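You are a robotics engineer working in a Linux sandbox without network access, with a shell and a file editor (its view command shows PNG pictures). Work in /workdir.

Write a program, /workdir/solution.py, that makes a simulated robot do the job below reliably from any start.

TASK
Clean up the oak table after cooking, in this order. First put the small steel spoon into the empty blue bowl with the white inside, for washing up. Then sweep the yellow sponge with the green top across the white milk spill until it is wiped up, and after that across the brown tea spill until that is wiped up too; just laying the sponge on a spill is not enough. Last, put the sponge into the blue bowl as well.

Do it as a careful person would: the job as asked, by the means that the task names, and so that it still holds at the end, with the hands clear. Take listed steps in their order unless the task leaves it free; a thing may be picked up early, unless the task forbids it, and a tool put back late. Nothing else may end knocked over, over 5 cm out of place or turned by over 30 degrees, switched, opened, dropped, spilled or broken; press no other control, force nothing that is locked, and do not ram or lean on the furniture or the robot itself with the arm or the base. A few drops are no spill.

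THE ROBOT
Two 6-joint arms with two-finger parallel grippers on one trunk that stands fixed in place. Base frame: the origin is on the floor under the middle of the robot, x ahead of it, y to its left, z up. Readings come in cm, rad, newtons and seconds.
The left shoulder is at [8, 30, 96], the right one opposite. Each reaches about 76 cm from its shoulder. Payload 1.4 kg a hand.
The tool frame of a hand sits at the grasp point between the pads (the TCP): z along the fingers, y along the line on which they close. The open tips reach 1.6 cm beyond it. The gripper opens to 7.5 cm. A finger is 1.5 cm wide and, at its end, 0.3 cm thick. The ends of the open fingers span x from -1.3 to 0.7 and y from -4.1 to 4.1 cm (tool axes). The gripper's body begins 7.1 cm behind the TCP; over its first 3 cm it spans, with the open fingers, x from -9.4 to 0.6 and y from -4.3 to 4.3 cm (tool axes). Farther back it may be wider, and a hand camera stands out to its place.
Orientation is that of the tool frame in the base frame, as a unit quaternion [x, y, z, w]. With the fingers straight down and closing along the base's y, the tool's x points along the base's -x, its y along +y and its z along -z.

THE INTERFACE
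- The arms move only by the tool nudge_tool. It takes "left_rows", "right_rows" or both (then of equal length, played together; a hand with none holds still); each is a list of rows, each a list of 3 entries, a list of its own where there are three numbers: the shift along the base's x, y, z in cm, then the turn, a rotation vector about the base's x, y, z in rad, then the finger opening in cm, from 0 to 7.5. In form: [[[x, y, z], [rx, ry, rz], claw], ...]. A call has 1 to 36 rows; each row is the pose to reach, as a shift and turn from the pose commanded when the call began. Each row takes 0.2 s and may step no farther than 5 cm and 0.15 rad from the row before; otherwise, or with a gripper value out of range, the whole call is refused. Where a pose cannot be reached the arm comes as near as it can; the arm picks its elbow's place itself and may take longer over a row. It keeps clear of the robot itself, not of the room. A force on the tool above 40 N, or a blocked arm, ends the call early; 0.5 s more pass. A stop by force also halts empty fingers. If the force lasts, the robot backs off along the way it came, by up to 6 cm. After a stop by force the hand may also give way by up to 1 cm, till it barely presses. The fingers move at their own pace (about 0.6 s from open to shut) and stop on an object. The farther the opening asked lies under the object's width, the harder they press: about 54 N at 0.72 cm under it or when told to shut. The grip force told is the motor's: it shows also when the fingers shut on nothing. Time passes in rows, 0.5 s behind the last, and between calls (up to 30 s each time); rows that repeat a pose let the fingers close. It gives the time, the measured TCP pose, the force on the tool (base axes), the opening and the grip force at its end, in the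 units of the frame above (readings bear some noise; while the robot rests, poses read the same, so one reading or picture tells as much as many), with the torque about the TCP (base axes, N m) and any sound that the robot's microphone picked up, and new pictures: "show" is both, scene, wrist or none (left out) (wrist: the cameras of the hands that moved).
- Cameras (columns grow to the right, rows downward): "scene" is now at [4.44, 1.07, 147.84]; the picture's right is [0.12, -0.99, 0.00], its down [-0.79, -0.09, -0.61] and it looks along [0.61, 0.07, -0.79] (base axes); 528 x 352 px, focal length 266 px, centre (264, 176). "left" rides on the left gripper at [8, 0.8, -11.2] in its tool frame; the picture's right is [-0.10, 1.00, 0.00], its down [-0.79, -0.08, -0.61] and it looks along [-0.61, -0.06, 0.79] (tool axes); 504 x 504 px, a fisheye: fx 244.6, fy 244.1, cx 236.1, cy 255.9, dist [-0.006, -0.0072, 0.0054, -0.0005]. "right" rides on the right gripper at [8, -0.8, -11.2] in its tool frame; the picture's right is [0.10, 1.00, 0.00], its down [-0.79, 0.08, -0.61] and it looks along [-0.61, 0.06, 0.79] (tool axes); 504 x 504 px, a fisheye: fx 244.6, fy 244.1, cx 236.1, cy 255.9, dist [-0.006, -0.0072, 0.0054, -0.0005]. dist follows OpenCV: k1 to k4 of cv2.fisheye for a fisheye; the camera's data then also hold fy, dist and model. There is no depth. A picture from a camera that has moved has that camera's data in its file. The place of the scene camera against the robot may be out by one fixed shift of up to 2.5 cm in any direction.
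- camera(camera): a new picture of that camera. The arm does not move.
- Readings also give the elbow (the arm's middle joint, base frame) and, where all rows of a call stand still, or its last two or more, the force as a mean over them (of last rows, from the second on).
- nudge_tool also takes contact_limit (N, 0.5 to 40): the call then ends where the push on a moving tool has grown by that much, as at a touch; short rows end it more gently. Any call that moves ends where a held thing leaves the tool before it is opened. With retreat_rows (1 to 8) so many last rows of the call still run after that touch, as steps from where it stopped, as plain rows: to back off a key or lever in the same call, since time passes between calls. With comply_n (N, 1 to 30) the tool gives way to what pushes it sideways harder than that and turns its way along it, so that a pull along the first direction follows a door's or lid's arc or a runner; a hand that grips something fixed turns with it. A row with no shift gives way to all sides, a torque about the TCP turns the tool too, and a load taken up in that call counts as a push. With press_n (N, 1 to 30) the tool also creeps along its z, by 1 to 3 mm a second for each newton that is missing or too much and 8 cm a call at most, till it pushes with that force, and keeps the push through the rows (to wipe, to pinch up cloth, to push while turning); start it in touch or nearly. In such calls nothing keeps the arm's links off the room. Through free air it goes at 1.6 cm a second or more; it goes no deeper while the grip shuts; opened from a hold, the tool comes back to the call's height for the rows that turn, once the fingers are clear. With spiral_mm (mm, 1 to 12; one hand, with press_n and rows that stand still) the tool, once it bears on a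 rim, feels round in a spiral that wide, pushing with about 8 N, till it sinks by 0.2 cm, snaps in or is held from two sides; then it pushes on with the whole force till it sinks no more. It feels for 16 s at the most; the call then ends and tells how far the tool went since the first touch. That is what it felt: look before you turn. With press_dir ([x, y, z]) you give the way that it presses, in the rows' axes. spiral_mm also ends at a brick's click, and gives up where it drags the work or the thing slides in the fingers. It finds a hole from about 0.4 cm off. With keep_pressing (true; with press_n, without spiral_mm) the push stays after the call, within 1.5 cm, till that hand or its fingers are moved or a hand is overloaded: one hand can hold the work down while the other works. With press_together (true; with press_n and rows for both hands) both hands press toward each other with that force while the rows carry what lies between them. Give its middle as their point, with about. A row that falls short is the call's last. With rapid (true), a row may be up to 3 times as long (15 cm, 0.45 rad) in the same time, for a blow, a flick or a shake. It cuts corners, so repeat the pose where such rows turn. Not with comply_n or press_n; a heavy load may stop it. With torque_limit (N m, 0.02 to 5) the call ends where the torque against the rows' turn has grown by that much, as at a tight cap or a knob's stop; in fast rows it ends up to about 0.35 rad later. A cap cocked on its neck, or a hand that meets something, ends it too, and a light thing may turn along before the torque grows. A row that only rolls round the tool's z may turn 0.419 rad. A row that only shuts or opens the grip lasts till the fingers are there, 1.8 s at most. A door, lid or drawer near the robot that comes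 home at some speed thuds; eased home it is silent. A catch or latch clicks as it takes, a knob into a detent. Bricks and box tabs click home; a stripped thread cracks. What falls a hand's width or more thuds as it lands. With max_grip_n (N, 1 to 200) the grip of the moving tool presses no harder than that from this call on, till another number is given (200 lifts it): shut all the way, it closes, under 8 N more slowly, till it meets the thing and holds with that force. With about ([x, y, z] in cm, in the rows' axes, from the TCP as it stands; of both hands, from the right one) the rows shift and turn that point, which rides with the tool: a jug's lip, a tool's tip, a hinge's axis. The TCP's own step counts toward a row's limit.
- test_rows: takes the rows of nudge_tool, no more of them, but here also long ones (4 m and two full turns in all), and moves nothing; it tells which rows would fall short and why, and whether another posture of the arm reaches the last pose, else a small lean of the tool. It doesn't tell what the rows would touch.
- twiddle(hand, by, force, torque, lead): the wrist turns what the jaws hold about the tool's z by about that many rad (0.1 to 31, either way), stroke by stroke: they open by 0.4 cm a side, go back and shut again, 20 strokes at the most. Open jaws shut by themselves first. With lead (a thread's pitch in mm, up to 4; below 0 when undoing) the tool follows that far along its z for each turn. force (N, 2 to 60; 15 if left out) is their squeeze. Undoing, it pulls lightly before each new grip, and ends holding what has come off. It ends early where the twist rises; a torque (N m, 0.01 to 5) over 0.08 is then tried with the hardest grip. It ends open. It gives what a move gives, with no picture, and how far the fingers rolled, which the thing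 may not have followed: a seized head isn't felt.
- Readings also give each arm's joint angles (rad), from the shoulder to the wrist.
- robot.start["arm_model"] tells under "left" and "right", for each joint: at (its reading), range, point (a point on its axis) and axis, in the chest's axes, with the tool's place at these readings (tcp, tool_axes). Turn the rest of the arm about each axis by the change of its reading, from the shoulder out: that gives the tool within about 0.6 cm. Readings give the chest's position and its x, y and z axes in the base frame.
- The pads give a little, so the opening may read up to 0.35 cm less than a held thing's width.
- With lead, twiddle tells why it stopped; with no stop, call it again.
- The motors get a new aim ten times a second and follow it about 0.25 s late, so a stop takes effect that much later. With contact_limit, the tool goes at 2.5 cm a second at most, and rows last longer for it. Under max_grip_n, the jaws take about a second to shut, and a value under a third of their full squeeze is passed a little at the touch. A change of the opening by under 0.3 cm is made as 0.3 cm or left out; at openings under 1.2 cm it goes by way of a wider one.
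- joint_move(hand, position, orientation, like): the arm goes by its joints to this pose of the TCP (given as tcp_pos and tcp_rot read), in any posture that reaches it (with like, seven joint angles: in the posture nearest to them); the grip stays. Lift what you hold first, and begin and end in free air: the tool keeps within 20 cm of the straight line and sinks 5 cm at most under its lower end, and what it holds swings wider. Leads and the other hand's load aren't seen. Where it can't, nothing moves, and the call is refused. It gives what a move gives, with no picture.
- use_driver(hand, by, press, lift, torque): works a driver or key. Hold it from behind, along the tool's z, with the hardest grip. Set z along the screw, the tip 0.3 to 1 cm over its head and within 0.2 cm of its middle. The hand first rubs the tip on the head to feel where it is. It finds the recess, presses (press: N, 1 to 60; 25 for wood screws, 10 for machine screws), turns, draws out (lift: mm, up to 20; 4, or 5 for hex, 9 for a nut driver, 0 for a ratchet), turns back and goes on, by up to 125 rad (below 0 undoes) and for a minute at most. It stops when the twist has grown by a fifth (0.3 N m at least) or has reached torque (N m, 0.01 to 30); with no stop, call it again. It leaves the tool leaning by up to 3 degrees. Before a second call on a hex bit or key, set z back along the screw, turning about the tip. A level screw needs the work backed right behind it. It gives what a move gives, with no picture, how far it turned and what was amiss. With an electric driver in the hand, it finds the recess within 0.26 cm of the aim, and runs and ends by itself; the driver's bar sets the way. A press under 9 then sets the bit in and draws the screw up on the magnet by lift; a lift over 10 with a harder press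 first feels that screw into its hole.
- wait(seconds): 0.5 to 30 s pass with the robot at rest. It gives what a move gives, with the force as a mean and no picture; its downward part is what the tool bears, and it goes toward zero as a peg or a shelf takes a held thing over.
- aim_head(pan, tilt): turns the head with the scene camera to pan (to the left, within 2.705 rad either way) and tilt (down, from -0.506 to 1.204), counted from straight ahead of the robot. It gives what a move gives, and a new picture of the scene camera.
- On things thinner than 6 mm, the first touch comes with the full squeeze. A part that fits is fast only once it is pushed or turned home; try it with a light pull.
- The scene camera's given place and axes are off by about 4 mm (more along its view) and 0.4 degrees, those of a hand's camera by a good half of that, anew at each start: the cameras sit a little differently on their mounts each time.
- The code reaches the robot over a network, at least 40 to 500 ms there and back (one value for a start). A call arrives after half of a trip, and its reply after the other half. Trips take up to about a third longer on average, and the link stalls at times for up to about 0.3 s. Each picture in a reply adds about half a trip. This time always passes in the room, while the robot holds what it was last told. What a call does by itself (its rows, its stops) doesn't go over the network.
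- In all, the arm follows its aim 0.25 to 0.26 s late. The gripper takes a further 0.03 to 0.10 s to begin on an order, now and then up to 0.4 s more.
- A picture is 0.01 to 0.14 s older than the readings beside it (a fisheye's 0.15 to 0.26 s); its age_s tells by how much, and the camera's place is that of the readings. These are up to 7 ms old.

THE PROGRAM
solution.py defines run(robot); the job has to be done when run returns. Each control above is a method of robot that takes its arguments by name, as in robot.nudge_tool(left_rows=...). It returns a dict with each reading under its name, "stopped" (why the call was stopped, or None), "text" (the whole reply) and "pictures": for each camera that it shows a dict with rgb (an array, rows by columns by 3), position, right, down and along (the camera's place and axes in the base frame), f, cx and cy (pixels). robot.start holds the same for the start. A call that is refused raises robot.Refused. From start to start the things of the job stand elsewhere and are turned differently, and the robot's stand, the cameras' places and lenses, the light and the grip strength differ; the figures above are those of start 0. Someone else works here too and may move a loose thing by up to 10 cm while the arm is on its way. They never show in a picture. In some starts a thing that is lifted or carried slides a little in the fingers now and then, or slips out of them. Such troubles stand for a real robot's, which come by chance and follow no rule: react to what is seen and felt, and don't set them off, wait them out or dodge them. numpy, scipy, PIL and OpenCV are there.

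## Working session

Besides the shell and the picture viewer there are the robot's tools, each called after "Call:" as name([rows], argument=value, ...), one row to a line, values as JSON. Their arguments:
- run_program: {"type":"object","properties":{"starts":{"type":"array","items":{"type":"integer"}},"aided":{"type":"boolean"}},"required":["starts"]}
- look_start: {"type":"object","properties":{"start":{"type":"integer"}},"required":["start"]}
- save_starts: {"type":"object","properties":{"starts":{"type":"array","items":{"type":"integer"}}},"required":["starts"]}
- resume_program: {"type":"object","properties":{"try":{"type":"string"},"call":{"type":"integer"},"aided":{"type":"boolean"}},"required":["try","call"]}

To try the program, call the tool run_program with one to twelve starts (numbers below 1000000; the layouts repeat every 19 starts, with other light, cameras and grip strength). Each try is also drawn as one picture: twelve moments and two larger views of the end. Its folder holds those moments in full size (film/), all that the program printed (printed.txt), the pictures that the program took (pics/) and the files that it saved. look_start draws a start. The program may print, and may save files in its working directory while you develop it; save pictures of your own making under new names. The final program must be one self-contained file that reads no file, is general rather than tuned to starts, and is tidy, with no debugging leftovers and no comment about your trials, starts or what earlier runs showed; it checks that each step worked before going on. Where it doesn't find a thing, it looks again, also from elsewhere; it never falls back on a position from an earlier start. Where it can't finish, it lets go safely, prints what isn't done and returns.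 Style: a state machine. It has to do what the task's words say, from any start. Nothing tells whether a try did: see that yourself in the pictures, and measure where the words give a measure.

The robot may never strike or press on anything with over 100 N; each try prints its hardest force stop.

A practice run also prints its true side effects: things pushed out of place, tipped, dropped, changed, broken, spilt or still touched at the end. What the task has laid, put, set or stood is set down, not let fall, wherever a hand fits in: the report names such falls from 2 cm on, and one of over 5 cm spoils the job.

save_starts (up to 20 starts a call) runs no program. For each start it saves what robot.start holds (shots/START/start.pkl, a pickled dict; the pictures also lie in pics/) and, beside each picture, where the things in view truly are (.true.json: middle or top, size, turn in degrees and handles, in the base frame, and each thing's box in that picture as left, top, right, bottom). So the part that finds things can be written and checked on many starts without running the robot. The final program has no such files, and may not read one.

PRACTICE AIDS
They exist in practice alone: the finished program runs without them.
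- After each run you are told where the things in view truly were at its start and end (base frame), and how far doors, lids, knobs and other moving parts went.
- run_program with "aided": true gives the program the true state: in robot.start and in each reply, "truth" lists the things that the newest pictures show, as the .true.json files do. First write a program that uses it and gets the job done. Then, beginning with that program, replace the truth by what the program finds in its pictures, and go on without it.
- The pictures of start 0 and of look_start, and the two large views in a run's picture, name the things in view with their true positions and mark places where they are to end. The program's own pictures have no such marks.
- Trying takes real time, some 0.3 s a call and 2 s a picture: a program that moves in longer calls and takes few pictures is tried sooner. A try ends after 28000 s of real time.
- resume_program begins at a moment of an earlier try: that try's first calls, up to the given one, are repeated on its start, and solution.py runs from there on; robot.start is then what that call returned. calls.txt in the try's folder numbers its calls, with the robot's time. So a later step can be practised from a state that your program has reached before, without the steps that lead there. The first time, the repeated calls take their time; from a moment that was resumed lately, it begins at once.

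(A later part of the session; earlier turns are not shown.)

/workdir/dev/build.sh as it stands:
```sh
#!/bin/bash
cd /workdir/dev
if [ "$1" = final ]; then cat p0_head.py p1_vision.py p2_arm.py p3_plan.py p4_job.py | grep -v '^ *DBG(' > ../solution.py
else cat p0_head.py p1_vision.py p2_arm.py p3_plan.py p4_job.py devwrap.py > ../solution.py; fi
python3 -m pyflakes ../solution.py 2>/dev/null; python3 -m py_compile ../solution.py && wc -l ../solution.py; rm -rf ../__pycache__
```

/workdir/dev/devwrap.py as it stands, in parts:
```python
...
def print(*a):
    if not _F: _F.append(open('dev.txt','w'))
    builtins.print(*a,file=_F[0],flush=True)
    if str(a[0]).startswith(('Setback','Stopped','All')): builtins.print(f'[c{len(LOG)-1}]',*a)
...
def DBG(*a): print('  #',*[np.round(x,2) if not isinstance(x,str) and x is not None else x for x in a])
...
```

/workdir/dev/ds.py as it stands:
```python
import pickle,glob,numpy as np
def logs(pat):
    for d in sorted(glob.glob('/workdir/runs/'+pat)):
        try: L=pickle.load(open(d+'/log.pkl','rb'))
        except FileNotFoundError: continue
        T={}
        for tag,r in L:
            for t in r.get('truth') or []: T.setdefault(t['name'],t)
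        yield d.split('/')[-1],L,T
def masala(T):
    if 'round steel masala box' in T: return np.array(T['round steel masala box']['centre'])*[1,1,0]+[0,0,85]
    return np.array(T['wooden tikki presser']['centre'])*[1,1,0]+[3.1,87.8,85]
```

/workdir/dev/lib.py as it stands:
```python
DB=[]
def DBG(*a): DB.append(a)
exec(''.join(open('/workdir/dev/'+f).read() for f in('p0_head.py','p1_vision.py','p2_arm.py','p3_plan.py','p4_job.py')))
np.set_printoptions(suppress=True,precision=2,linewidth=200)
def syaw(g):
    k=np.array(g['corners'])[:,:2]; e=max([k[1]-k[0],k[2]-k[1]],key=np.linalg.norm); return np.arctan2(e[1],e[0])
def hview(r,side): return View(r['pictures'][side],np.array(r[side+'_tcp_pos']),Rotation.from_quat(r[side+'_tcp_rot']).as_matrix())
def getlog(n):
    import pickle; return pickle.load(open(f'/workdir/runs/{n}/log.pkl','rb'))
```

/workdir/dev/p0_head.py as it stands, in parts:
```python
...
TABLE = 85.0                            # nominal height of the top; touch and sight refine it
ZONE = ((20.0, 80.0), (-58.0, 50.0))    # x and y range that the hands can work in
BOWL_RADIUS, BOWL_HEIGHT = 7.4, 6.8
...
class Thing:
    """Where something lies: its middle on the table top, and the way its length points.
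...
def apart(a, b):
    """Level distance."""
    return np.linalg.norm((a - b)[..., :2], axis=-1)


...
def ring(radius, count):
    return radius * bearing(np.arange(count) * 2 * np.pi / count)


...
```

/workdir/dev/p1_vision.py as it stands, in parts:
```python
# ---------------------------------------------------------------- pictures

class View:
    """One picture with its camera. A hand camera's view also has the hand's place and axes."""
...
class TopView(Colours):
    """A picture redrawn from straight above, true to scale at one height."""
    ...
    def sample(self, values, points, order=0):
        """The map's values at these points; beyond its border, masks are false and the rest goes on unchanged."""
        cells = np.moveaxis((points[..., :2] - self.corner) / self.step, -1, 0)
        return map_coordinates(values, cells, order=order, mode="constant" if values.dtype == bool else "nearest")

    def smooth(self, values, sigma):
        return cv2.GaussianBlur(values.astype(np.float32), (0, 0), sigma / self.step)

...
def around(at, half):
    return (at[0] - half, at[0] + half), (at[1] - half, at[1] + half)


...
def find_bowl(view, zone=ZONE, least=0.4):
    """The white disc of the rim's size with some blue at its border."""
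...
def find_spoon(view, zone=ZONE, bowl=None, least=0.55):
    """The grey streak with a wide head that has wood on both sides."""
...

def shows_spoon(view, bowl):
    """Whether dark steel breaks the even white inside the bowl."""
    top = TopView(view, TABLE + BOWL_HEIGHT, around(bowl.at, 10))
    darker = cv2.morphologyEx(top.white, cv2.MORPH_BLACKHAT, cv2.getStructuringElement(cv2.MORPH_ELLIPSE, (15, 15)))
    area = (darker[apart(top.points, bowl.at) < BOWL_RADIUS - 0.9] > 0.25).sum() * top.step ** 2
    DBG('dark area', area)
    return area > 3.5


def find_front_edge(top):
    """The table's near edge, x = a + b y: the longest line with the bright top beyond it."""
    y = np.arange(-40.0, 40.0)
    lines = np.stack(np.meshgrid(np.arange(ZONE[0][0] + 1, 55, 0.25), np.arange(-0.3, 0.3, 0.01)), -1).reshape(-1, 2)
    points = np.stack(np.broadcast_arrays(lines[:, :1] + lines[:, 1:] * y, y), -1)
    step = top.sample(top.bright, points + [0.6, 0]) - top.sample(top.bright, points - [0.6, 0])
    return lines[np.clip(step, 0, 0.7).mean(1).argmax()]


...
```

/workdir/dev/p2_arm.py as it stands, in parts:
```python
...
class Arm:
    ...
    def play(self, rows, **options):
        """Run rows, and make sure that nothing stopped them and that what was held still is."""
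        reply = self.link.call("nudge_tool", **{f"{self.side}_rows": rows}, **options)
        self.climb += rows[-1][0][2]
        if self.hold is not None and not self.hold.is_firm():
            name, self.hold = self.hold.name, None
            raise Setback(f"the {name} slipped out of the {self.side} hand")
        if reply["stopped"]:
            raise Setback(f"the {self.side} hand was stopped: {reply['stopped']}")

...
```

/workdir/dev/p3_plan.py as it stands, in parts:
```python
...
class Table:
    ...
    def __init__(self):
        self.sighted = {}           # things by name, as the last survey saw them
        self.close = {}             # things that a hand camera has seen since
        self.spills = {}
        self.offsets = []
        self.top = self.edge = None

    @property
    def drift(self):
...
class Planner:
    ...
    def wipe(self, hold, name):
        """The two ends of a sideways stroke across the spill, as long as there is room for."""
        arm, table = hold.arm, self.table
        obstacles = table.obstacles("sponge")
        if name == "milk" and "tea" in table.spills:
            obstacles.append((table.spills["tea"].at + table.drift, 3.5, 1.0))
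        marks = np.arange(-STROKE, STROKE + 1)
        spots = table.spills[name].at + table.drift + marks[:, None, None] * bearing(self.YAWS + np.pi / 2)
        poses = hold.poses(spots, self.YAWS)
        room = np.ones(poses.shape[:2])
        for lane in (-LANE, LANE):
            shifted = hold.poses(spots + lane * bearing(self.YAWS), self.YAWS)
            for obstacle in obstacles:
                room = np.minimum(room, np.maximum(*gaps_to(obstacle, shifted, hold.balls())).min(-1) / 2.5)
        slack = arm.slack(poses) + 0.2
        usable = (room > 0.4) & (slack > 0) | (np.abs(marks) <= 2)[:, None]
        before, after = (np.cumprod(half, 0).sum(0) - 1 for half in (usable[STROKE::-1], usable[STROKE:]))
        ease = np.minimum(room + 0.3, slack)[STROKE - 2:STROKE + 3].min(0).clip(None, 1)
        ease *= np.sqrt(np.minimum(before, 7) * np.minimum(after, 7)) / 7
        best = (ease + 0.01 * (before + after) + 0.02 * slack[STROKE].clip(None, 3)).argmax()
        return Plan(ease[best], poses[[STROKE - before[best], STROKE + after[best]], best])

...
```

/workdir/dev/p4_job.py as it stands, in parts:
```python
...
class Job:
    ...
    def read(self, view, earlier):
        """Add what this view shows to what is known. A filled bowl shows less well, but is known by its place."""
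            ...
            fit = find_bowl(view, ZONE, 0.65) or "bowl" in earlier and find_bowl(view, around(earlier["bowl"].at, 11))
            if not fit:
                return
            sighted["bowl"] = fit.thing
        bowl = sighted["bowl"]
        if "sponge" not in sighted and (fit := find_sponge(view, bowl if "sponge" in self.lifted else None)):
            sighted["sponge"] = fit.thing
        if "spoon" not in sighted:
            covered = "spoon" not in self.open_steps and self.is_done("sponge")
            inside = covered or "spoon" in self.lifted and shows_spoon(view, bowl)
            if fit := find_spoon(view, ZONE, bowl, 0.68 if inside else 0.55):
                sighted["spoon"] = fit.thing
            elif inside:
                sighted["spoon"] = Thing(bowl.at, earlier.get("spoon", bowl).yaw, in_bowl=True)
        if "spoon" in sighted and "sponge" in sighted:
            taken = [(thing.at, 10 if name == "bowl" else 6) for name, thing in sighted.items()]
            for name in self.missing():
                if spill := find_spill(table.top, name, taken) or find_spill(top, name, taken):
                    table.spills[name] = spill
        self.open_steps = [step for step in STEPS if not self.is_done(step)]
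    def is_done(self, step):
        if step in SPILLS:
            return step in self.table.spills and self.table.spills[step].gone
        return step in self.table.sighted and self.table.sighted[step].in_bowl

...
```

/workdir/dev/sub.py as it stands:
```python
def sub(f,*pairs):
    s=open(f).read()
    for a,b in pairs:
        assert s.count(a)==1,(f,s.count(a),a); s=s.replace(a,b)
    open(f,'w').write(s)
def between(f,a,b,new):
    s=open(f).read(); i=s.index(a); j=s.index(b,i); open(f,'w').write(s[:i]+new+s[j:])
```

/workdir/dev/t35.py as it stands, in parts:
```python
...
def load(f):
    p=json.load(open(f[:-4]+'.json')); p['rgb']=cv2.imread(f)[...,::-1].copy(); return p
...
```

View /workdir/runs/026_start83/film.png

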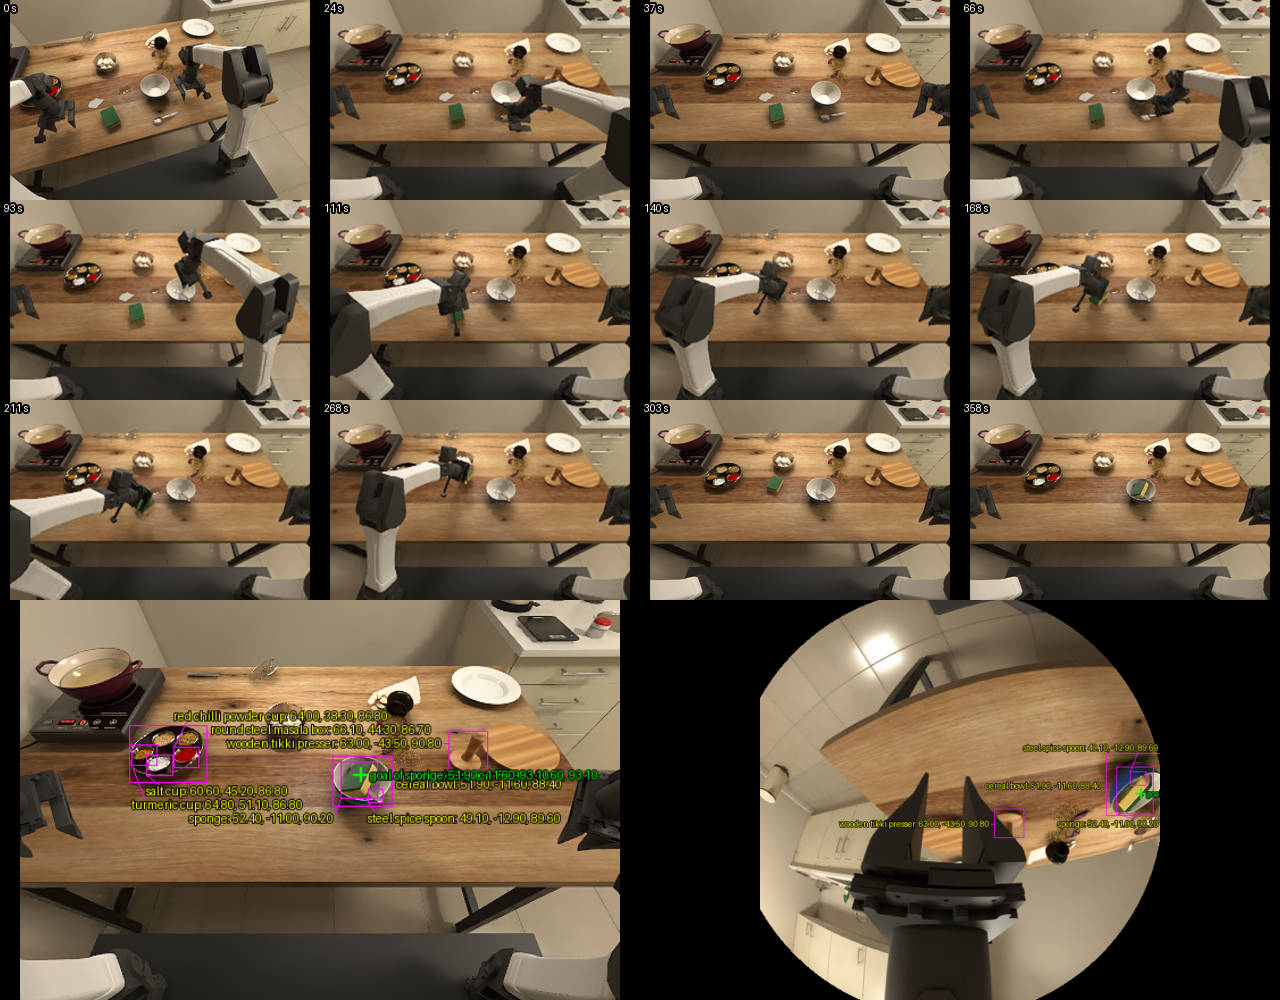

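```bash
cd /workdir/dev; ./build.sh; python3 - <<'E'
import cv2,numpy as np
ims=[]
for s,ks in ((81,('004','037','097','151')),(76,('004','044','098','150')),(87,('004','041','099','156'))):
    ims.append(np.hstack([cv2.resize(cv2.imread(f'/workdir/runs/026_start{s}/pics/{k}_scene.png')[120:195,190:315],None,fx=3,fy=3,interpolation=cv2.INTER_CUBIC) for k in ks]))
cv2.imwrite('/tmp/a.png',np.vstack(ims))
E
```

```text
1375 ../solution.py
```

View /tmp/a.png

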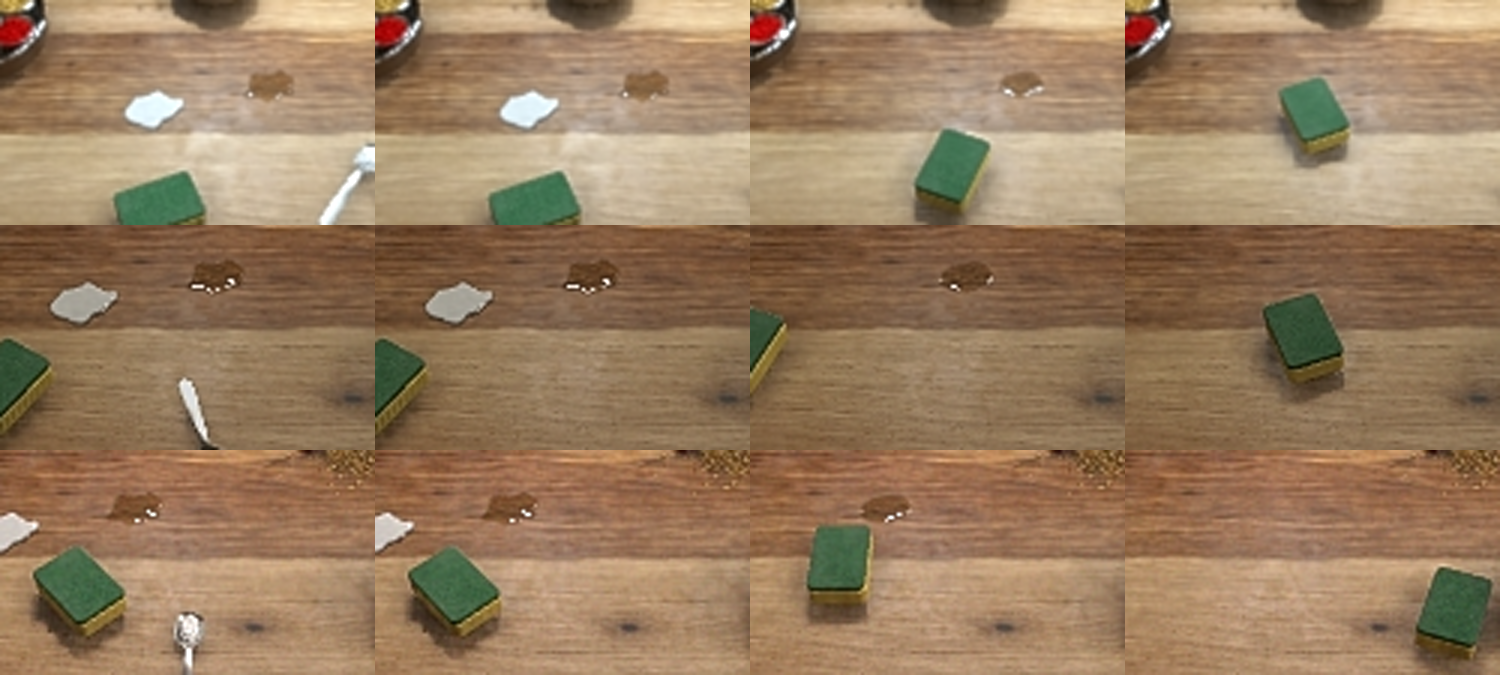

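Call:
run_program(starts=[83,81,86], aided=true)

```text
start 83: the program ran to its end; ended at 359 s after 159 calls; force stops 0; side effects: none; picture: runs/031_start83/film.png
truly, at the start (base frame, cm): steel spice spoon middle [33.6, -15.2, 85.6], turned -82.0 degrees; cereal bowl middle [49.5, -13.8, 88.4], turned 71.0 degrees; sponge middle [40.4, 10.6, 86.6]; red chilli powder cup middle [64.0, 38.3, 86.8], turned -90.0 degrees; salt cup middle [60.6, 45.2, 86.8], turned -90.0 degrees; wooden tikki presser middle [63.0, -43.5, 90.8], turned -90.0 degrees; long dried red chilli middle [68.9, -21.5, 85.5], turned -90.0 degrees; round steel masala box middle [66.1, 44.3, 86.7], turned -90.0 degrees; coriander powder cup middle [70.7, 39.6, 86.8], turned -90.0 degrees; turmeric cup middle [64.8, 51.1, 86.8], turned -90.0 degrees; dry mango powder cup middle [70.6, 47.0, 86.8], turned -90.0 degrees; boiled stubby yellow arbi middle [74.6, 11.2, 86.6]; boiled plump grey arbi middle [74.7, 8.4, 86.7]; curled dried red chilli middle [79.3, -21.4, 85.7], turned -90.0 degrees; round wooden board middle [68.0, -61.0, 86.0], turned -70.0 degrees; boiled round knobbed arbi middle [77.5, 9.2, 88.4]
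truly, at the end (base frame, cm): steel spice spoon middle [47.1, -14.9, 89.5], turned -160.0 degrees; cereal bowl middle [49.5, -13.8, 88.4], turned 71.0 degrees; sponge middle [50.1, -13.6, 90.5]; salt cup middle [60.6, 45.2, 86.8], turned -90.0 degrees; wooden tikki presser middle [63.0, -43.5, 90.8], turned -90.0 degrees; red chilli powder cup middle [64.0, 38.3, 86.8], turned -90.0 degrees; turmeric cup middle [64.8, 51.1, 86.8], turned -90.0 degrees; round steel masala box middle [66.1, 44.3, 86.7], turned -90.0 degrees
[c9] Setback: the spoon has moved.
[c159] All is done.

start 81: the program ran to its end; ended at 366 s after 160 calls; force stops 0; side effects: none; picture: runs/031_start81/film.png
truly, at the start (base frame, cm): steel spice spoon middle [44.3, -17.2, 85.6], turned 145.0 degrees; cereal bowl middle [58.0, -35.8, 88.4], turned -55.0 degrees; sponge middle [40.1, 5.9, 86.6]; salt cup middle [65.6, 35.2, 86.8], turned -90.0 degrees; red chilli powder cup middle [69.0, 28.3, 86.8], turned -90.0 degrees; round steel masala box middle [71.1, 34.3, 86.7], turned -90.0 degrees; turmeric cup middle [69.8, 41.1, 86.8], turned -90.0 degrees; long dried red chilli middle [73.9, -31.5, 85.5], turned -90.0 degrees; coriander powder cup middle [75.7, 29.6, 86.8], turned -90.0 degrees; dry mango powder cup middle [75.6, 37.0, 86.8], turned -90.0 degrees; wooden tikki presser middle [68.0, -53.5, 90.8], turned -90.0 degrees
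truly, at the end (base frame, cm): steel spice spoon middle [55.4, -35.5, 89.5], turned 177.0 degrees; cereal bowl middle [58.0, -35.8, 88.4], turned -55.0 degrees; sponge middle [56.7, -19.6, 86.6]; salt cup middle [65.6, 35.2, 86.8], turned -90.0 degrees; wooden tikki presser middle [68.0, -53.5, 90.8], turned -90.0 degrees
truly, parts that move: hob's higher key slides from 0 (shut) to 2 (open) mm: -0 at the start, -0 to -0 on the way, -0 at the end; hob's lower key slides from 0 (shut) to 2 (open) mm: -0 at the start, -0 to -0 on the way, -0 at the end; hob's power key slides from 0 (shut) to 2 (open) mm: -0 at the start, -0 to -0 on the way, -0 at the end
[c9] Setback: the spoon has moved.
[c92] Setback: the left hand does not see the spoon as it was.
[c143] Setback: the left hand does not see the spoon as it was.
[c149] Setback: the left hand does not see the spoon as it was.
[c153] Setback: the left hand does not see the spoon as it was.
[c158] Setback: the left hand does not see the spoon as it was.
[c160] Stopped, since neither hand can get at the spoon. Not done: put the spoon into the bowl; put the sponge into the bowl.

start 86: the program ran to its end; ended at 282 s after 141 calls; force stops 0; side effects: none; picture: runs/031_start86/film.png
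truly, at the start (base frame, cm): steel spice spoon middle [34.8, -5.5, 85.6], turned 153.0 degrees; cereal bowl middle [47.7, -29.1, 88.4], turned -7.0 degrees; sponge middle [37.8, 17.4, 86.6]; red chilli powder cup middle [64.0, 38.3, 86.8], turned -90.0 degrees; salt cup middle [60.6, 45.2, 86.8], turned -90.0 degrees; round steel masala box middle [66.1, 44.3, 86.7], turned -90.0 degrees; coriander powder cup middle [70.7, 39.6, 86.8], turned -90.0 degrees; turmeric cup middle [64.8, 51.1, 86.8], turned -90.0 degrees; dry mango powder cup middle [70.6, 47.0, 86.8], turned -90.0 degrees; wooden tikki presser middle [63.0, -43.5, 90.8], turned -90.0 degrees; long dried red chilli middle [68.9, -21.5, 85.5], turned -90.0 degrees; boiled plump grey arbi middle [74.7, 8.4, 86.7]; boiled round knobbed arbi middle [77.5, 9.2, 88.4]; leaf-shaped steel bowl middle [78.0, 9.8, 87.6], turned -90.0 degrees; boiled oval cream arbi middle [80.3, 13.4, 87.1]; boiled long tapered arbi middle [79.6, 11.0, 86.5]
truly, at the end (base frame, cm): steel spice spoon middle [44.7, -29.0, 89.6], turned -178.0 degrees; cereal bowl middle [47.7, -29.1, 88.4], turned -7.0 degrees; sponge middle [48.3, -29.0, 90.5]; salt cup middle [60.6, 45.2, 86.8], turned -90.0 degrees; wooden tikki presser middle [63.0, -43.5, 90.8], turned -90.0 degrees; red chilli powder cup middle [64.0, 38.3, 86.8], turned -90.0 degrees; turmeric cup middle [64.8, 51.1, 86.8], turned -90.0 degrees; round steel masala box middle [66.1, 44.3, 86.7], turned -90.0 degrees
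[c141] All is done.
```

```bash
cd /workdir/dev; sed 's/  */ /g' ../runs/031_start81/dev.txt | grep -v '^ c\|spills\|look\|STATE \(gr\|ov\|sto\|wi\|set\|rec\|pi\)\|seen \(bowl\|sponge\)\|check\|bowl score' | cut -c1-100 | sed -n '12,75p' | tr '\n' ';'; python3 - <<'E'
from ds import *; import cv2
for n,L,T in logs('031_start81'):
    ims=[]
    for k,(t,r) in enumerate(L):
        p=(r.get('pictures') or {}).get('scene')
        if p is not None and t=='survey' and 30<k<142: im=p['rgb'].copy(); cv2.putText(im,f'c{k}',(2,12),0,0.45,(255,255,0)); ims.append(im)
    print(len(ims)); ims=ims[:6]
    while len(ims)%3: ims.append(ims[0]*0)
    cv2.imwrite('/tmp/a.png',np.vstack([np.hstack(ims[k:k+3]) for k in range(0,len(ims),3)])[...,::-1])
E
```

```text
 seen spoon [45.28 -7.66] 140 err [1.88 1.54] z85.6; hold spoon right turn 3.1 lean 40 along 2.3 skew 0.0 True; # spoon score 0.83; # spoon score 0.85;STATE survey call 39 spoon; # dark area 1.06; # spoon score 0.39; # dark area 4.44; # spoon score 0.54; seen spoon [ 58.91 -33.81] 170 in err [3.91 1.59] z89.6; hold sponge left turn 3.1 lean 30 along 0.0 skew 0.0 True;STATE survey call 86 tea; # dark area 0.5; # spoon score 0.52; # dark area 1.88; # spoon score 0.59; seen spoon [76. 47.6] 177 err [20.6 83.1] z89.5; hold spoon left turn 3.1 lean 49 along 5.0 skew 0.3 False; # spoon score 0.44;Setback: the left hand does not see the spoon as it was.;STATE survey call 92 spoon; # dark area 0.56; # spoon score 0.51; # dark area 4.56; # spoon score 0.44; seen spoon [ 58.74 -33.69] 177 in err [3.34 1.81] z89.5; hold sponge right turn 0.0 lean 40 along 0.0 skew 0.0 True;STATE survey call 139 sponge; # dark area 1.19; # spoon score 0.58; seen spoon [77.5 47.6] 176 err [22.1 83.1] z89.5; hold spoon left turn 3.1 lean 49 along 5.0 skew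 0.3 False; # spoon score 0.39;Setback: the left hand does not see the spoon as it was.;STATE survey call 143 spoon; # dark area 1.75; # spoon score 0.57; seen spoon [77.61 47.69] 177 err [22.21 83.19] z89.5; hold spoon left turn 3.1 lean 49 along 5.0 skew 0.3 False; # spoon score 0.42;Setback: the left hand does not see the spoon as it was.;STATE survey call 149 spoon; # dark area 1.75; # spoon score 0.57; seen spoon [77.5 47.6] 176 err [22.1 83.1] z89.5; hold spoon left turn 3.1 lean 49 along 5.0 skew 0.3 False; # spoon score 0.4;Setback: the left hand does not see the spoon as it was.;STATE survey call 153 spoon; # dark area 1.69; # spoon score 0.57; seen spoon [77.61 47.69] 177 err [22.21 83.19] z89.5; hold spoon left turn 3.1 lean 49 along 5.0 skew 0.3 False; # spoon score 0.39;Setback: the left hand does not see the spoon as it was.;STATE survey call 158 spoon; # dark area 1.81; # spoon score 0.57;Stopped, since neither hand can get at the spoon. Not done: put the spoon into the bowl; put the spo;7
```

View /tmp/a.png

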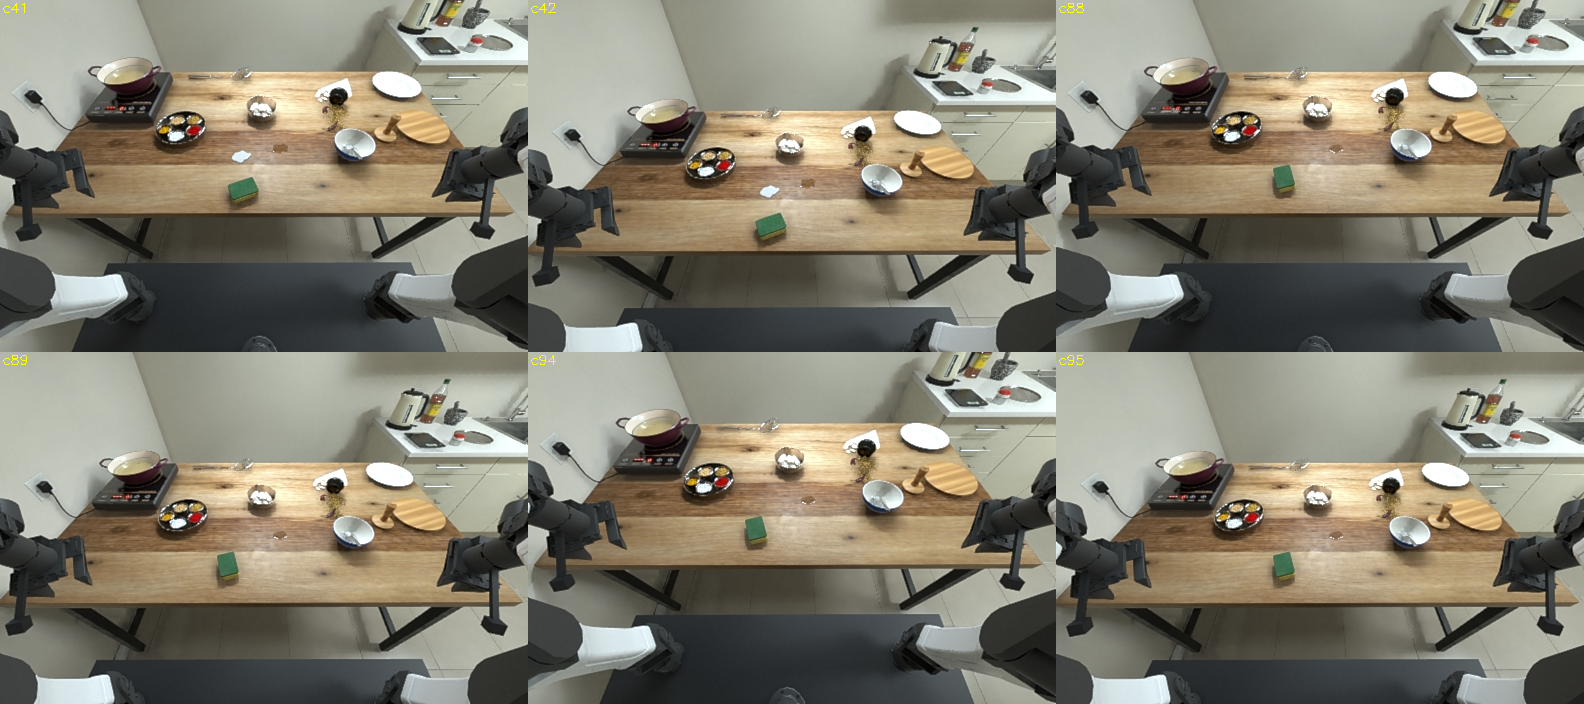

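```bash
cd /workdir/dev; cat > t43.py <<'E'
from t35 import *
from ds import logs
from multiprocessing import Pool
J=[]; seen=set()
for pat in ('031*','02[15]*','018*','016*'):
  for n,L,T in logs(pat):
    st=n.split('start')[1]
    if st in seen or 'cereal bowl' not in T: continue
    seen.add(st); cur={}
    for k,(t,r) in enumerate(L):
        for x in r.get('truth') or []: cur[x['name']]=np.array(x['centre'])
        p=(r.get('pictures') or {}).get('scene')
        if p is not None and t=='survey':
            b=cur['cereal bowl']; J.append((f'{st}c{k}',p,b,apart(cur['steel spice spoon'],b)<5,apart(cur['sponge'],b)<5))
for d in sorted(glob.glob('/workdir/runs/026*')):
    S=[f for f in sorted(glob.glob(d+'/pics/*_scene.png')) if '/000_' not in f]; st=d.split('start')[1]
    for f in S[1:-1]:
        if int(f.split('/')[-1][:3])>30: J.append((st+'p'+f.split('/')[-1][:3],load(f),None,True,False))
for r in pickle.load(open('spills.pkl','rb')):
    if r['found'][0]: J.append((str(r['n']),load(r['f']),r['taken'][0][0],False,False))
def one(j):
    n,p,b,ins,cov=j; v=View(p); fit=find_bowl(v,ZONE if b is None else around(b,12))
    if not fit: return
    o=dict(n=n,ins=ins,cov=cov,bowl=fit.thing.at,top=TopView(v,TABLE+BOWL_HEIGHT,around(fit.thing.at,10)))
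    if ins:
        DB.clear(); f=find_spoon(v,ZONE,fit.thing,0.0); o['sp']=(DB[-1][1],f.thing.at[:2]) if f else None
    return o
with Pool(2) as p: O=[o for o in p.map(one,J,4) if o]
pickle.dump(O,open('/tmp/bowls.pkl','wb')); print(len(J),len(O))
for o in sorted([o for o in O if o.get('sp')],key=lambda o:-o['sp'][0])[:24]: print(o['n'],round(o['sp'][0],2),o['sp'][1].round(0),end='; ')
E
time OMP_NUM_THREADS=1 python3 t43.py; cat > t44.py <<'E'
from t35 import *
O=[o for o in pickle.load(open('/tmp/bowls.pkl','rb')) if not o['cov']]
ins=np.array([o['ins'] for o in O]); print(ins.sum(),(~ins).sum())
for size in (11,15):
 for rad in (5.5,6.5):
  for th in (0.08,0.12,0.16,0.2,0.25):
    A=[]
    for o in O:
        top=o['top']; d=cv2.morphologyEx(top.white,cv2.MORPH_BLACKHAT,cv2.getStructuringElement(cv2.MORPH_ELLIPSE,(size,size)))
        A.append((d[apart(top.points,o['bowl'])<rad]>th).sum()/16)
    A=np.array(A); print(size,rad,th,'with',np.sort(A[ins])[[0,1,2,10]].round(1),'empty',np.sort(A[~ins])[[-20,-3,-2,-1]].round(1))
E
python3 t44.py
```

```text
307 307
73c150 0.59 [ 63. -36.]; 81c89 0.59 [76. 48.]; 58c146 0.59 [ 63. -34.]; 81c141 0.58 [78. 48.]; 81c146 0.57 [78. 48.]; 81c155 0.57 [78. 48.]; 81c160 0.57 [78. 48.]; 57c169 0.57 [ 66. -27.]; 81c151 0.57 [78. 48.]; 43c151 0.55 [ 72. -43.]; 75c178 0.55 [ 60. -49.]; 61c150 0.55 [ 57. -34.]; 81c42 0.54 [76. 48.]; 59c150 0.54 [ 66. -37.]; 81p152 0.54 [77. 48.]; 73c151 0.53 [ 61. -38.]; 81c88 0.52 [78. 48.]; 81c94 0.51 [77. 48.]; 72c151 0.5 [ 70. -37.]; 62c32 0.49 [72. 47.]; 75c105 0.48 [73. 45.]; 62c79 0.48 [73. 47.]; 62c126 0.48 [73. 48.]; 60c167 0.47 [ 63. -32.]; 112 176
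11 5.5 0.08 with [8.1 8.1 8.4 9.7] empty [23.5 60.8 61.  63. ]
11 5.5 0.12 with [4.2 4.2 4.4 6. ] empty [16.6 54.8 55.2 57.3]
11 5.5 0.16 with [1.4 1.8 2.  3.3] empty [13.  50.2 50.3 52.4]
11 5.5 0.2 with [0.4 0.4 0.7 1.9] empty [10.7 46.  46.2 47.2]
11 5.5 0.25 with [0.  0.  0.1 0.6] empty [ 9.2 41.1 41.3 41.8]
11 6.5 0.08 with [ 9.   9.1  9.2 10.8] empty [30.9 82.  82.9 85.2]
11 6.5 0.12 with [4.6 5.  5.6 6.6] empty [22.4 74.4 74.8 76.6]
11 6.5 0.16 with [1.9 2.2 2.2 3.8] empty [18.  66.2 67.5 69.2]
11 6.5 0.2 with [0.5 1.  1.1 2.2] empty [13.3 59.8 59.9 61.6]
11 6.5 0.25 with [0.  0.1 0.3 0.7] empty [10.3 51.6 53.  53.9]
15 5.5 0.08 with [16.6 21.8 22.  23.9] empty [29.3 72.3 72.4 74.4]
15 5.5 0.12 with [ 7.4 11.1 11.2 12.2] empty [23.9 68.2 68.8 70.3]
15 5.5 0.16 with [3.9 4.3 4.6 6.5] empty [18.9 64.4 65.7 66.4]
15 5.5 0.2 with [1.2 1.7 2.2 3.6] empty [16.1 61.7 62.2 62.8]
15 5.5 0.25 with [0.  0.5 0.5 1.4] empty [12.  57.2 58.1 59.1]
15 6.5 0.08 with [20.2 24.7 25.  27.1] empty [ 40.5  97.4  98.2 100.8]
15 6.5 0.12 with [ 8.3 11.9 12.2 13.8] empty [30.7 90.6 92.5 94.3]
15 6.5 0.16 with [4.2 4.8 5.1 6.9] empty [24.2 84.3 87.4 87.9]
15 6.5 0.2 with [1.2 1.8 2.6 3.9] empty [19.8 78.9 81.2 83.1]
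15 6.5 0.25 with [0.  0.5 0.5 1.7] empty [15.4 73.6 73.7 76.7]
real	2m5.755s
user	3m55.804s
sys	0m5.368s
```

```bash
cd /workdir/dev; python3 - <<'E'
s=open('t44.py').read()
s=s.replace("ins=np.array","O=[o for o in O if o['ins'] or (o['top'].white[apart(o['top'].points,o['bowl'])<7]<np.median(o['top'].white[apart(o['top'].points,o['bowl'])<6])-0.75).sum()<3 and np.median(o['top'].white[apart(o['top'].points,o['bowl'])<6])>4.4]\nins=np.array")
s=s.replace("(11,15)","(7,11,15)").replace("(0.08,0.12,0.16,0.2,0.25)","(0.08,0.12,0.16,0.25)")
open('t44.py','w').write(s)
E
python3 t44.py; python3 - <<'E'
from t35 import *
O=[o for o in pickle.load(open('/tmp/bowls.pkl','rb')) if not o['cov']]
def area(o):
    top=o['top']; d=cv2.morphologyEx(top.white,cv2.MORPH_BLACKHAT,cv2.getStructuringElement(cv2.MORPH_ELLIPSE,(11,11)))
    return (d[apart(top.points,o['bowl'])<6.5]>0.12).sum()/16
A=sorted([o for o in O if o['ins']],key=area)[:10]; B=sorted([o for o in O if not o['ins'] and area(o)<7],key=area)[-10:]
def im(o):
    i=cv2.resize(np.exp(o['top'].white[::-1,::-1]).clip(0,255).astype(np.uint8),None,fx=1.9,fy=1.9); cv2.putText(i,f"{o['n']} {area(o):.1f}",(2,12),0,0.45,255); return i
cv2.imwrite('/tmp/a.png',np.vstack([np.hstack([im(o)[:150,:150] for o in X]) for X in(A,B)]))
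E
```

```text
112 74
7 5.5 0.08 with [2.6 3.6 3.6 4.6] empty [2.7 3.9 4.  4. ]
7 5.5 0.12 with [0.6 0.7 1.3 2.1] empty [0.8 2.  2.1 2.3]
7 5.5 0.16 with [0.1 0.3 0.5 0.9] empty [0.2 0.9 1.1 1.1]
7 5.5 0.25 with [0. 0. 0. 0.] empty [0. 0. 0. 0.]
7 6.5 0.08 with [3.6 4.1 4.1 5.2] empty [2.8 4.1 4.2 4.2]
7 6.5 0.12 with [0.8 1.4 2.  2.7] empty [0.8 2.  2.1 2.3]
7 6.5 0.16 with [0.1 0.6 0.9 1.2] empty [0.2 0.9 1.1 1.1]
7 6.5 0.25 with [0.  0.  0.  0.1] empty [0. 0. 0. 0.]
11 5.5 0.08 with [8.1 8.1 8.4 9.7] empty [5.9 7.4 7.8 8.4]
11 5.5 0.12 with [4.2 4.2 4.4 6. ] empty [2.7 3.8 3.9 4.6]
11 5.5 0.16 with [1.4 1.8 2.  3.3] empty [1.4 2.2 2.3 2.6]
11 5.5 0.25 with [0.  0.  0.1 0.6] empty [0.1 0.6 1.  1.1]
11 6.5 0.08 with [ 9.   9.1  9.2 10.8] empty [6.  7.6 8.8 9.3]
11 6.5 0.12 with [4.6 5.  5.6 6.6] empty [2.8 3.8 3.9 4.6]
11 6.5 0.16 with [1.9 2.2 2.2 3.8] empty [1.4 2.2 2.3 2.6]
11 6.5 0.25 with [0.  0.1 0.3 0.7] empty [0.1 0.6 1.  1.1]
15 5.5 0.08 with [16.6 21.8 22.  23.9] empty [15.2 19.7 20.2 20.3]
15 5.5 0.12 with [ 7.4 11.1 11.2 12.2] empty [ 7.2 10.3 10.9 11.8]
15 5.5 0.16 with [3.9 4.3 4.6 6.5] empty [3.8 5.6 6.8 7. ]
15 5.5 0.25 with [0.  0.5 0.5 1.4] empty [0.9 1.8 2.1 2.2]
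15 6.5 0.08 with [20.2 24.7 25.  27.1] empty [16.4 20.9 21.8 22. ]
15 6.5 0.12 with [ 8.3 11.9 12.2 13.8] empty [ 7.2 10.4 11.8 11.9]
15 6.5 0.16 with [4.2 4.8 5.1 6.9] empty [3.8 5.6 6.8 7. ]
15 6.5 0.25 with [0.  0.5 0.5 1.7] empty [0.9 1.8 2.1 2.2]
```

View /tmp/a.png

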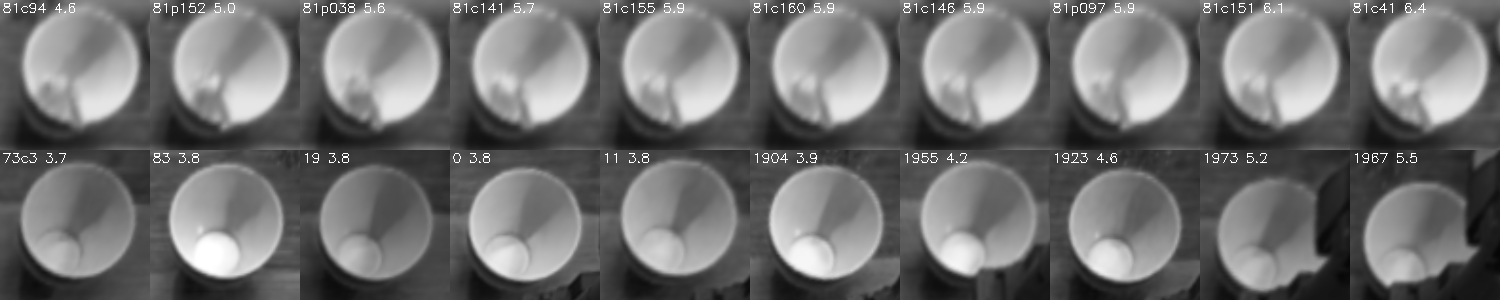

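```bash
cd /workdir/dev; cat > t45.py <<'E'
from t35 import *
import re
O=[o for o in pickle.load(open('/tmp/bowls.pkl','rb')) if not o['cov']]
pts=np.vstack([ring(r,int(10*r)) for r in np.arange(0.5,6.4,0.5)])
def sh(o):
    t=o['top']; s=t.sample(t.smooth(t.white,0.2),o['bowl']+pts,1); return s-np.median(s)
ref={}; P=[]
for o in O:
    m=re.match(r'(\d+)([cp]?)',o['n']); st=m.group(1)
    if not o['ins'] and st not in ref and m.group(2)=='c': ref[st]=o
for o in O:
    if re.fullmatch(r'\d+',o['n']) and o['n'] not in ref and int(o['n'])>=76: ref[o['n']]=o
for o in O:
    m=re.match(r'(\d+)([cp])',o['n'])
    if m and m.group(1) in ref and ref[m.group(1)] is not o: P.append((o,sh(o)-sh(ref[m.group(1)])))
ins=np.array([o['ins'] for o,d in P]); print(ins.sum(),(~ins).sum())
for th in (0.06,0.09,0.12,0.16):
    A=np.array([(np.abs(d)>th).mean() for o,d in P]); print(th,'with',np.sort(A[ins])[[0,1,2,10,50]].round(3)*100,'empty',np.sort(A[~ins])[-5:].round(3)*100)
E
python3 t45.py; cat > t46.py <<'E'
from t35 import *
from multiprocessing import Pool
def one(r):
    v=View(load(r['f'])); DB.clear(); f=find_spoon(v,ZONE,Thing(r['taken'][0][0]),0); return DB[-1][1],r['n'],'shots' in r['f']
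R=[r for r in pickle.load(open('spills.pkl','rb')) if r['found'][0]]
with Pool(2) as p: print([(round(a,2),b,c) for a,b,c in sorted(p.map(one,R))[:10]])
E
OMP_NUM_THREADS=1 python3 t46.py | sed 's/np.float..//g'; for d in ../runs/0{16,18,21,25,31}*; do awk '/^STATE/{s=$2} s=="survey"&&/spoon score/{v=$4} s=="survey"&&/seen spoon/&&!/ in /{print v, FILENAME}' $d/dev.txt; done | sort -n | sed 's/..\/runs\///; s/\/dev.txt//' | head -16 | tr '\n' ';'
```

```text
112 12
0.06 with [37.4 40.5 42.6 56.9 69.7] empty [ 0.   0.   1.3  2.3 12.6]
0.09 with [20.3 22.6 23.1 26.2 44.1] empty [0.  0.  0.  0.3 2.6]
0.12 with [15.1 15.1 15.1 16.7 22.3] empty [0.  0.  0.  0.  0.5]
0.16 with [11.3 11.5 12.3 13.6 16.9] empty [0. 0. 0. 0. 0.]
[((0.69), 1977, True), ((0.71), 1901, True), ((0.72), 77, False), ((0.72), 1, True), ((0.73), 1958, True), ((0.74), 1, False), ((0.75), 1920, True), ((0.75), 58, False), ((0.75), 1939, True), ((0.75), 1900, True)]
0.57 031_start81;0.57 031_start81;0.57 031_start81;0.58 031_start81;0.59 031_start81;0.66 025_start60;0.72 031_start81;0.75 021_start58;0.76 018_start58;0.76 031_start81;0.78 018_start57;0.78 021_start57;0.79 025_start60;0.8 018_start59;0.8 021_start59;0.81 016_start44;
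```

```bash
cd /workdir/dev; cat > e.py <<'E'
exec(open('sub.py').read())
between('p1_vision.py','def shows_spoon(','def find_front_edge','''def bowl_shades(view, bowl):
    """The pattern of light and dark inside the bowl's rim."""
    top = TopView(view, TABLE + BOWL_HEIGHT, around(bowl.at, 10))
    inside = np.vstack([ring(radius, int(10 * radius)) for radius in np.arange(0.5, BOWL_RADIUS - 1, 0.5)])
    shades = top.sample(top.smooth(top.white, 0.2), bowl.at + inside, order=1)
    return shades - np.median(shades)


''')
sub('p3_plan.py',
('''        self.top = self.edge = None
''','''        self.top = self.edge = None
        self.empty_bowl = None      # its shades, before anything was lifted
'''),
('''table.spills["tea"].at + table.drift, 3.5, 1.0))''','''table.spills["tea"].at + table.drift, 5.0, 1.0))'''))
sub('p4_job.py',
('''            covered = "spoon" not in self.open_steps and self.is_done("sponge")
            inside = covered or "spoon" in self.lifted and shows_spoon(view, bowl)
            if fit := find_spoon(view, ZONE, bowl, 0.68 if inside else 0.55):
''','''            shades = bowl_shades(view, bowl)
            if not self.lifted:
                table.empty_bowl = shades
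            inside = view.tcp is None and np.mean(np.abs(shades - table.empty_bowl) > 0.12) > 0.05
            DBG('changed', np.mean(np.abs(shades - table.empty_bowl) > 0.12))
            if fit := find_spoon(view, ZONE, bowl, 0.68 if inside else 0.63):
'''))
E
python3 e.py; ./build.sh; cd ../runs/026_start83; ls pics | grep png | head -16 | tr '\n' ' '; sed -n '12,48p' calls.txt | sed 's/nudge_tool/n/' | tr '\n' ';'; python3 - <<'E'
import cv2,glob,numpy as np,json
F=[f for f in sorted(glob.glob('pics/*.png')) if 18<=int(f[5:8])<=55]
ims=[]
for f in F:
    im=cv2.imread(f); im=cv2.resize(im[100:250,220:370],(378,378),interpolation=cv2.INTER_CUBIC) if 'scene' in f else cv2.resize(im,(378,378)); cv2.putText(im,f[5:-4],(2,12),0,0.45,(0,255,255)); ims.append(im)
im=cv2.imread(sorted(glob.glob('film/*'))[3]); h,w=im.shape[:2]; ims.append(cv2.resize(im[int(h*.25):int(h*.25)+h//2,int(w*.45):int(w*.45)+h//2],(378,378),interpolation=cv2.INTER_CUBIC))
while len(ims)%4: ims.append(ims[0]*0)
cv2.imwrite('/tmp/a.png',np.vstack([np.hstack(ims[k:k+4]) for k in range(0,len(ims),4)]))
E
```

```text
1378 ../solution.py
000_left.png 000_right.png 000_scene.png 004_scene.png 007_right.png 012_right.png 018_scene.png 021_right.png 026_right.png 039_right.png 043_right.png 046_right.png 050_right.png 055_scene.png 058_left.png 062_left.png 12 35.7 s n;13 37.1 s aim_head;14 45.5 s n;15 45.8 s camera;16 49.3 s n;17 50.8 s n;18 51.9 s n;19 52.3 s camera;20 55.1 s n;21 56.4 s n;22 57.7 s n;23 60.2 s n;24 65.9 s n;25 67.8 s n;26 69.3 s n;27 74.0 s n;28 75.8 s n;29 76.3 s camera;30 78.6 s n;31 80.4 s n;32 80.8 s camera;33 82.8 s n;34 84.2 s n;35 84.6 s camera;36 86.2 s n;37 87.5 s n;38 87.9 s camera;39 90.3 s n;40 92.6 s n;41 96.4 s n;42 97.8 s aim_head;43 104.1 s n;44 104.5 s camera;45 106.1 s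 n;46 107.4 s n;47 108.8 s n;48 109.2 s camera;
```

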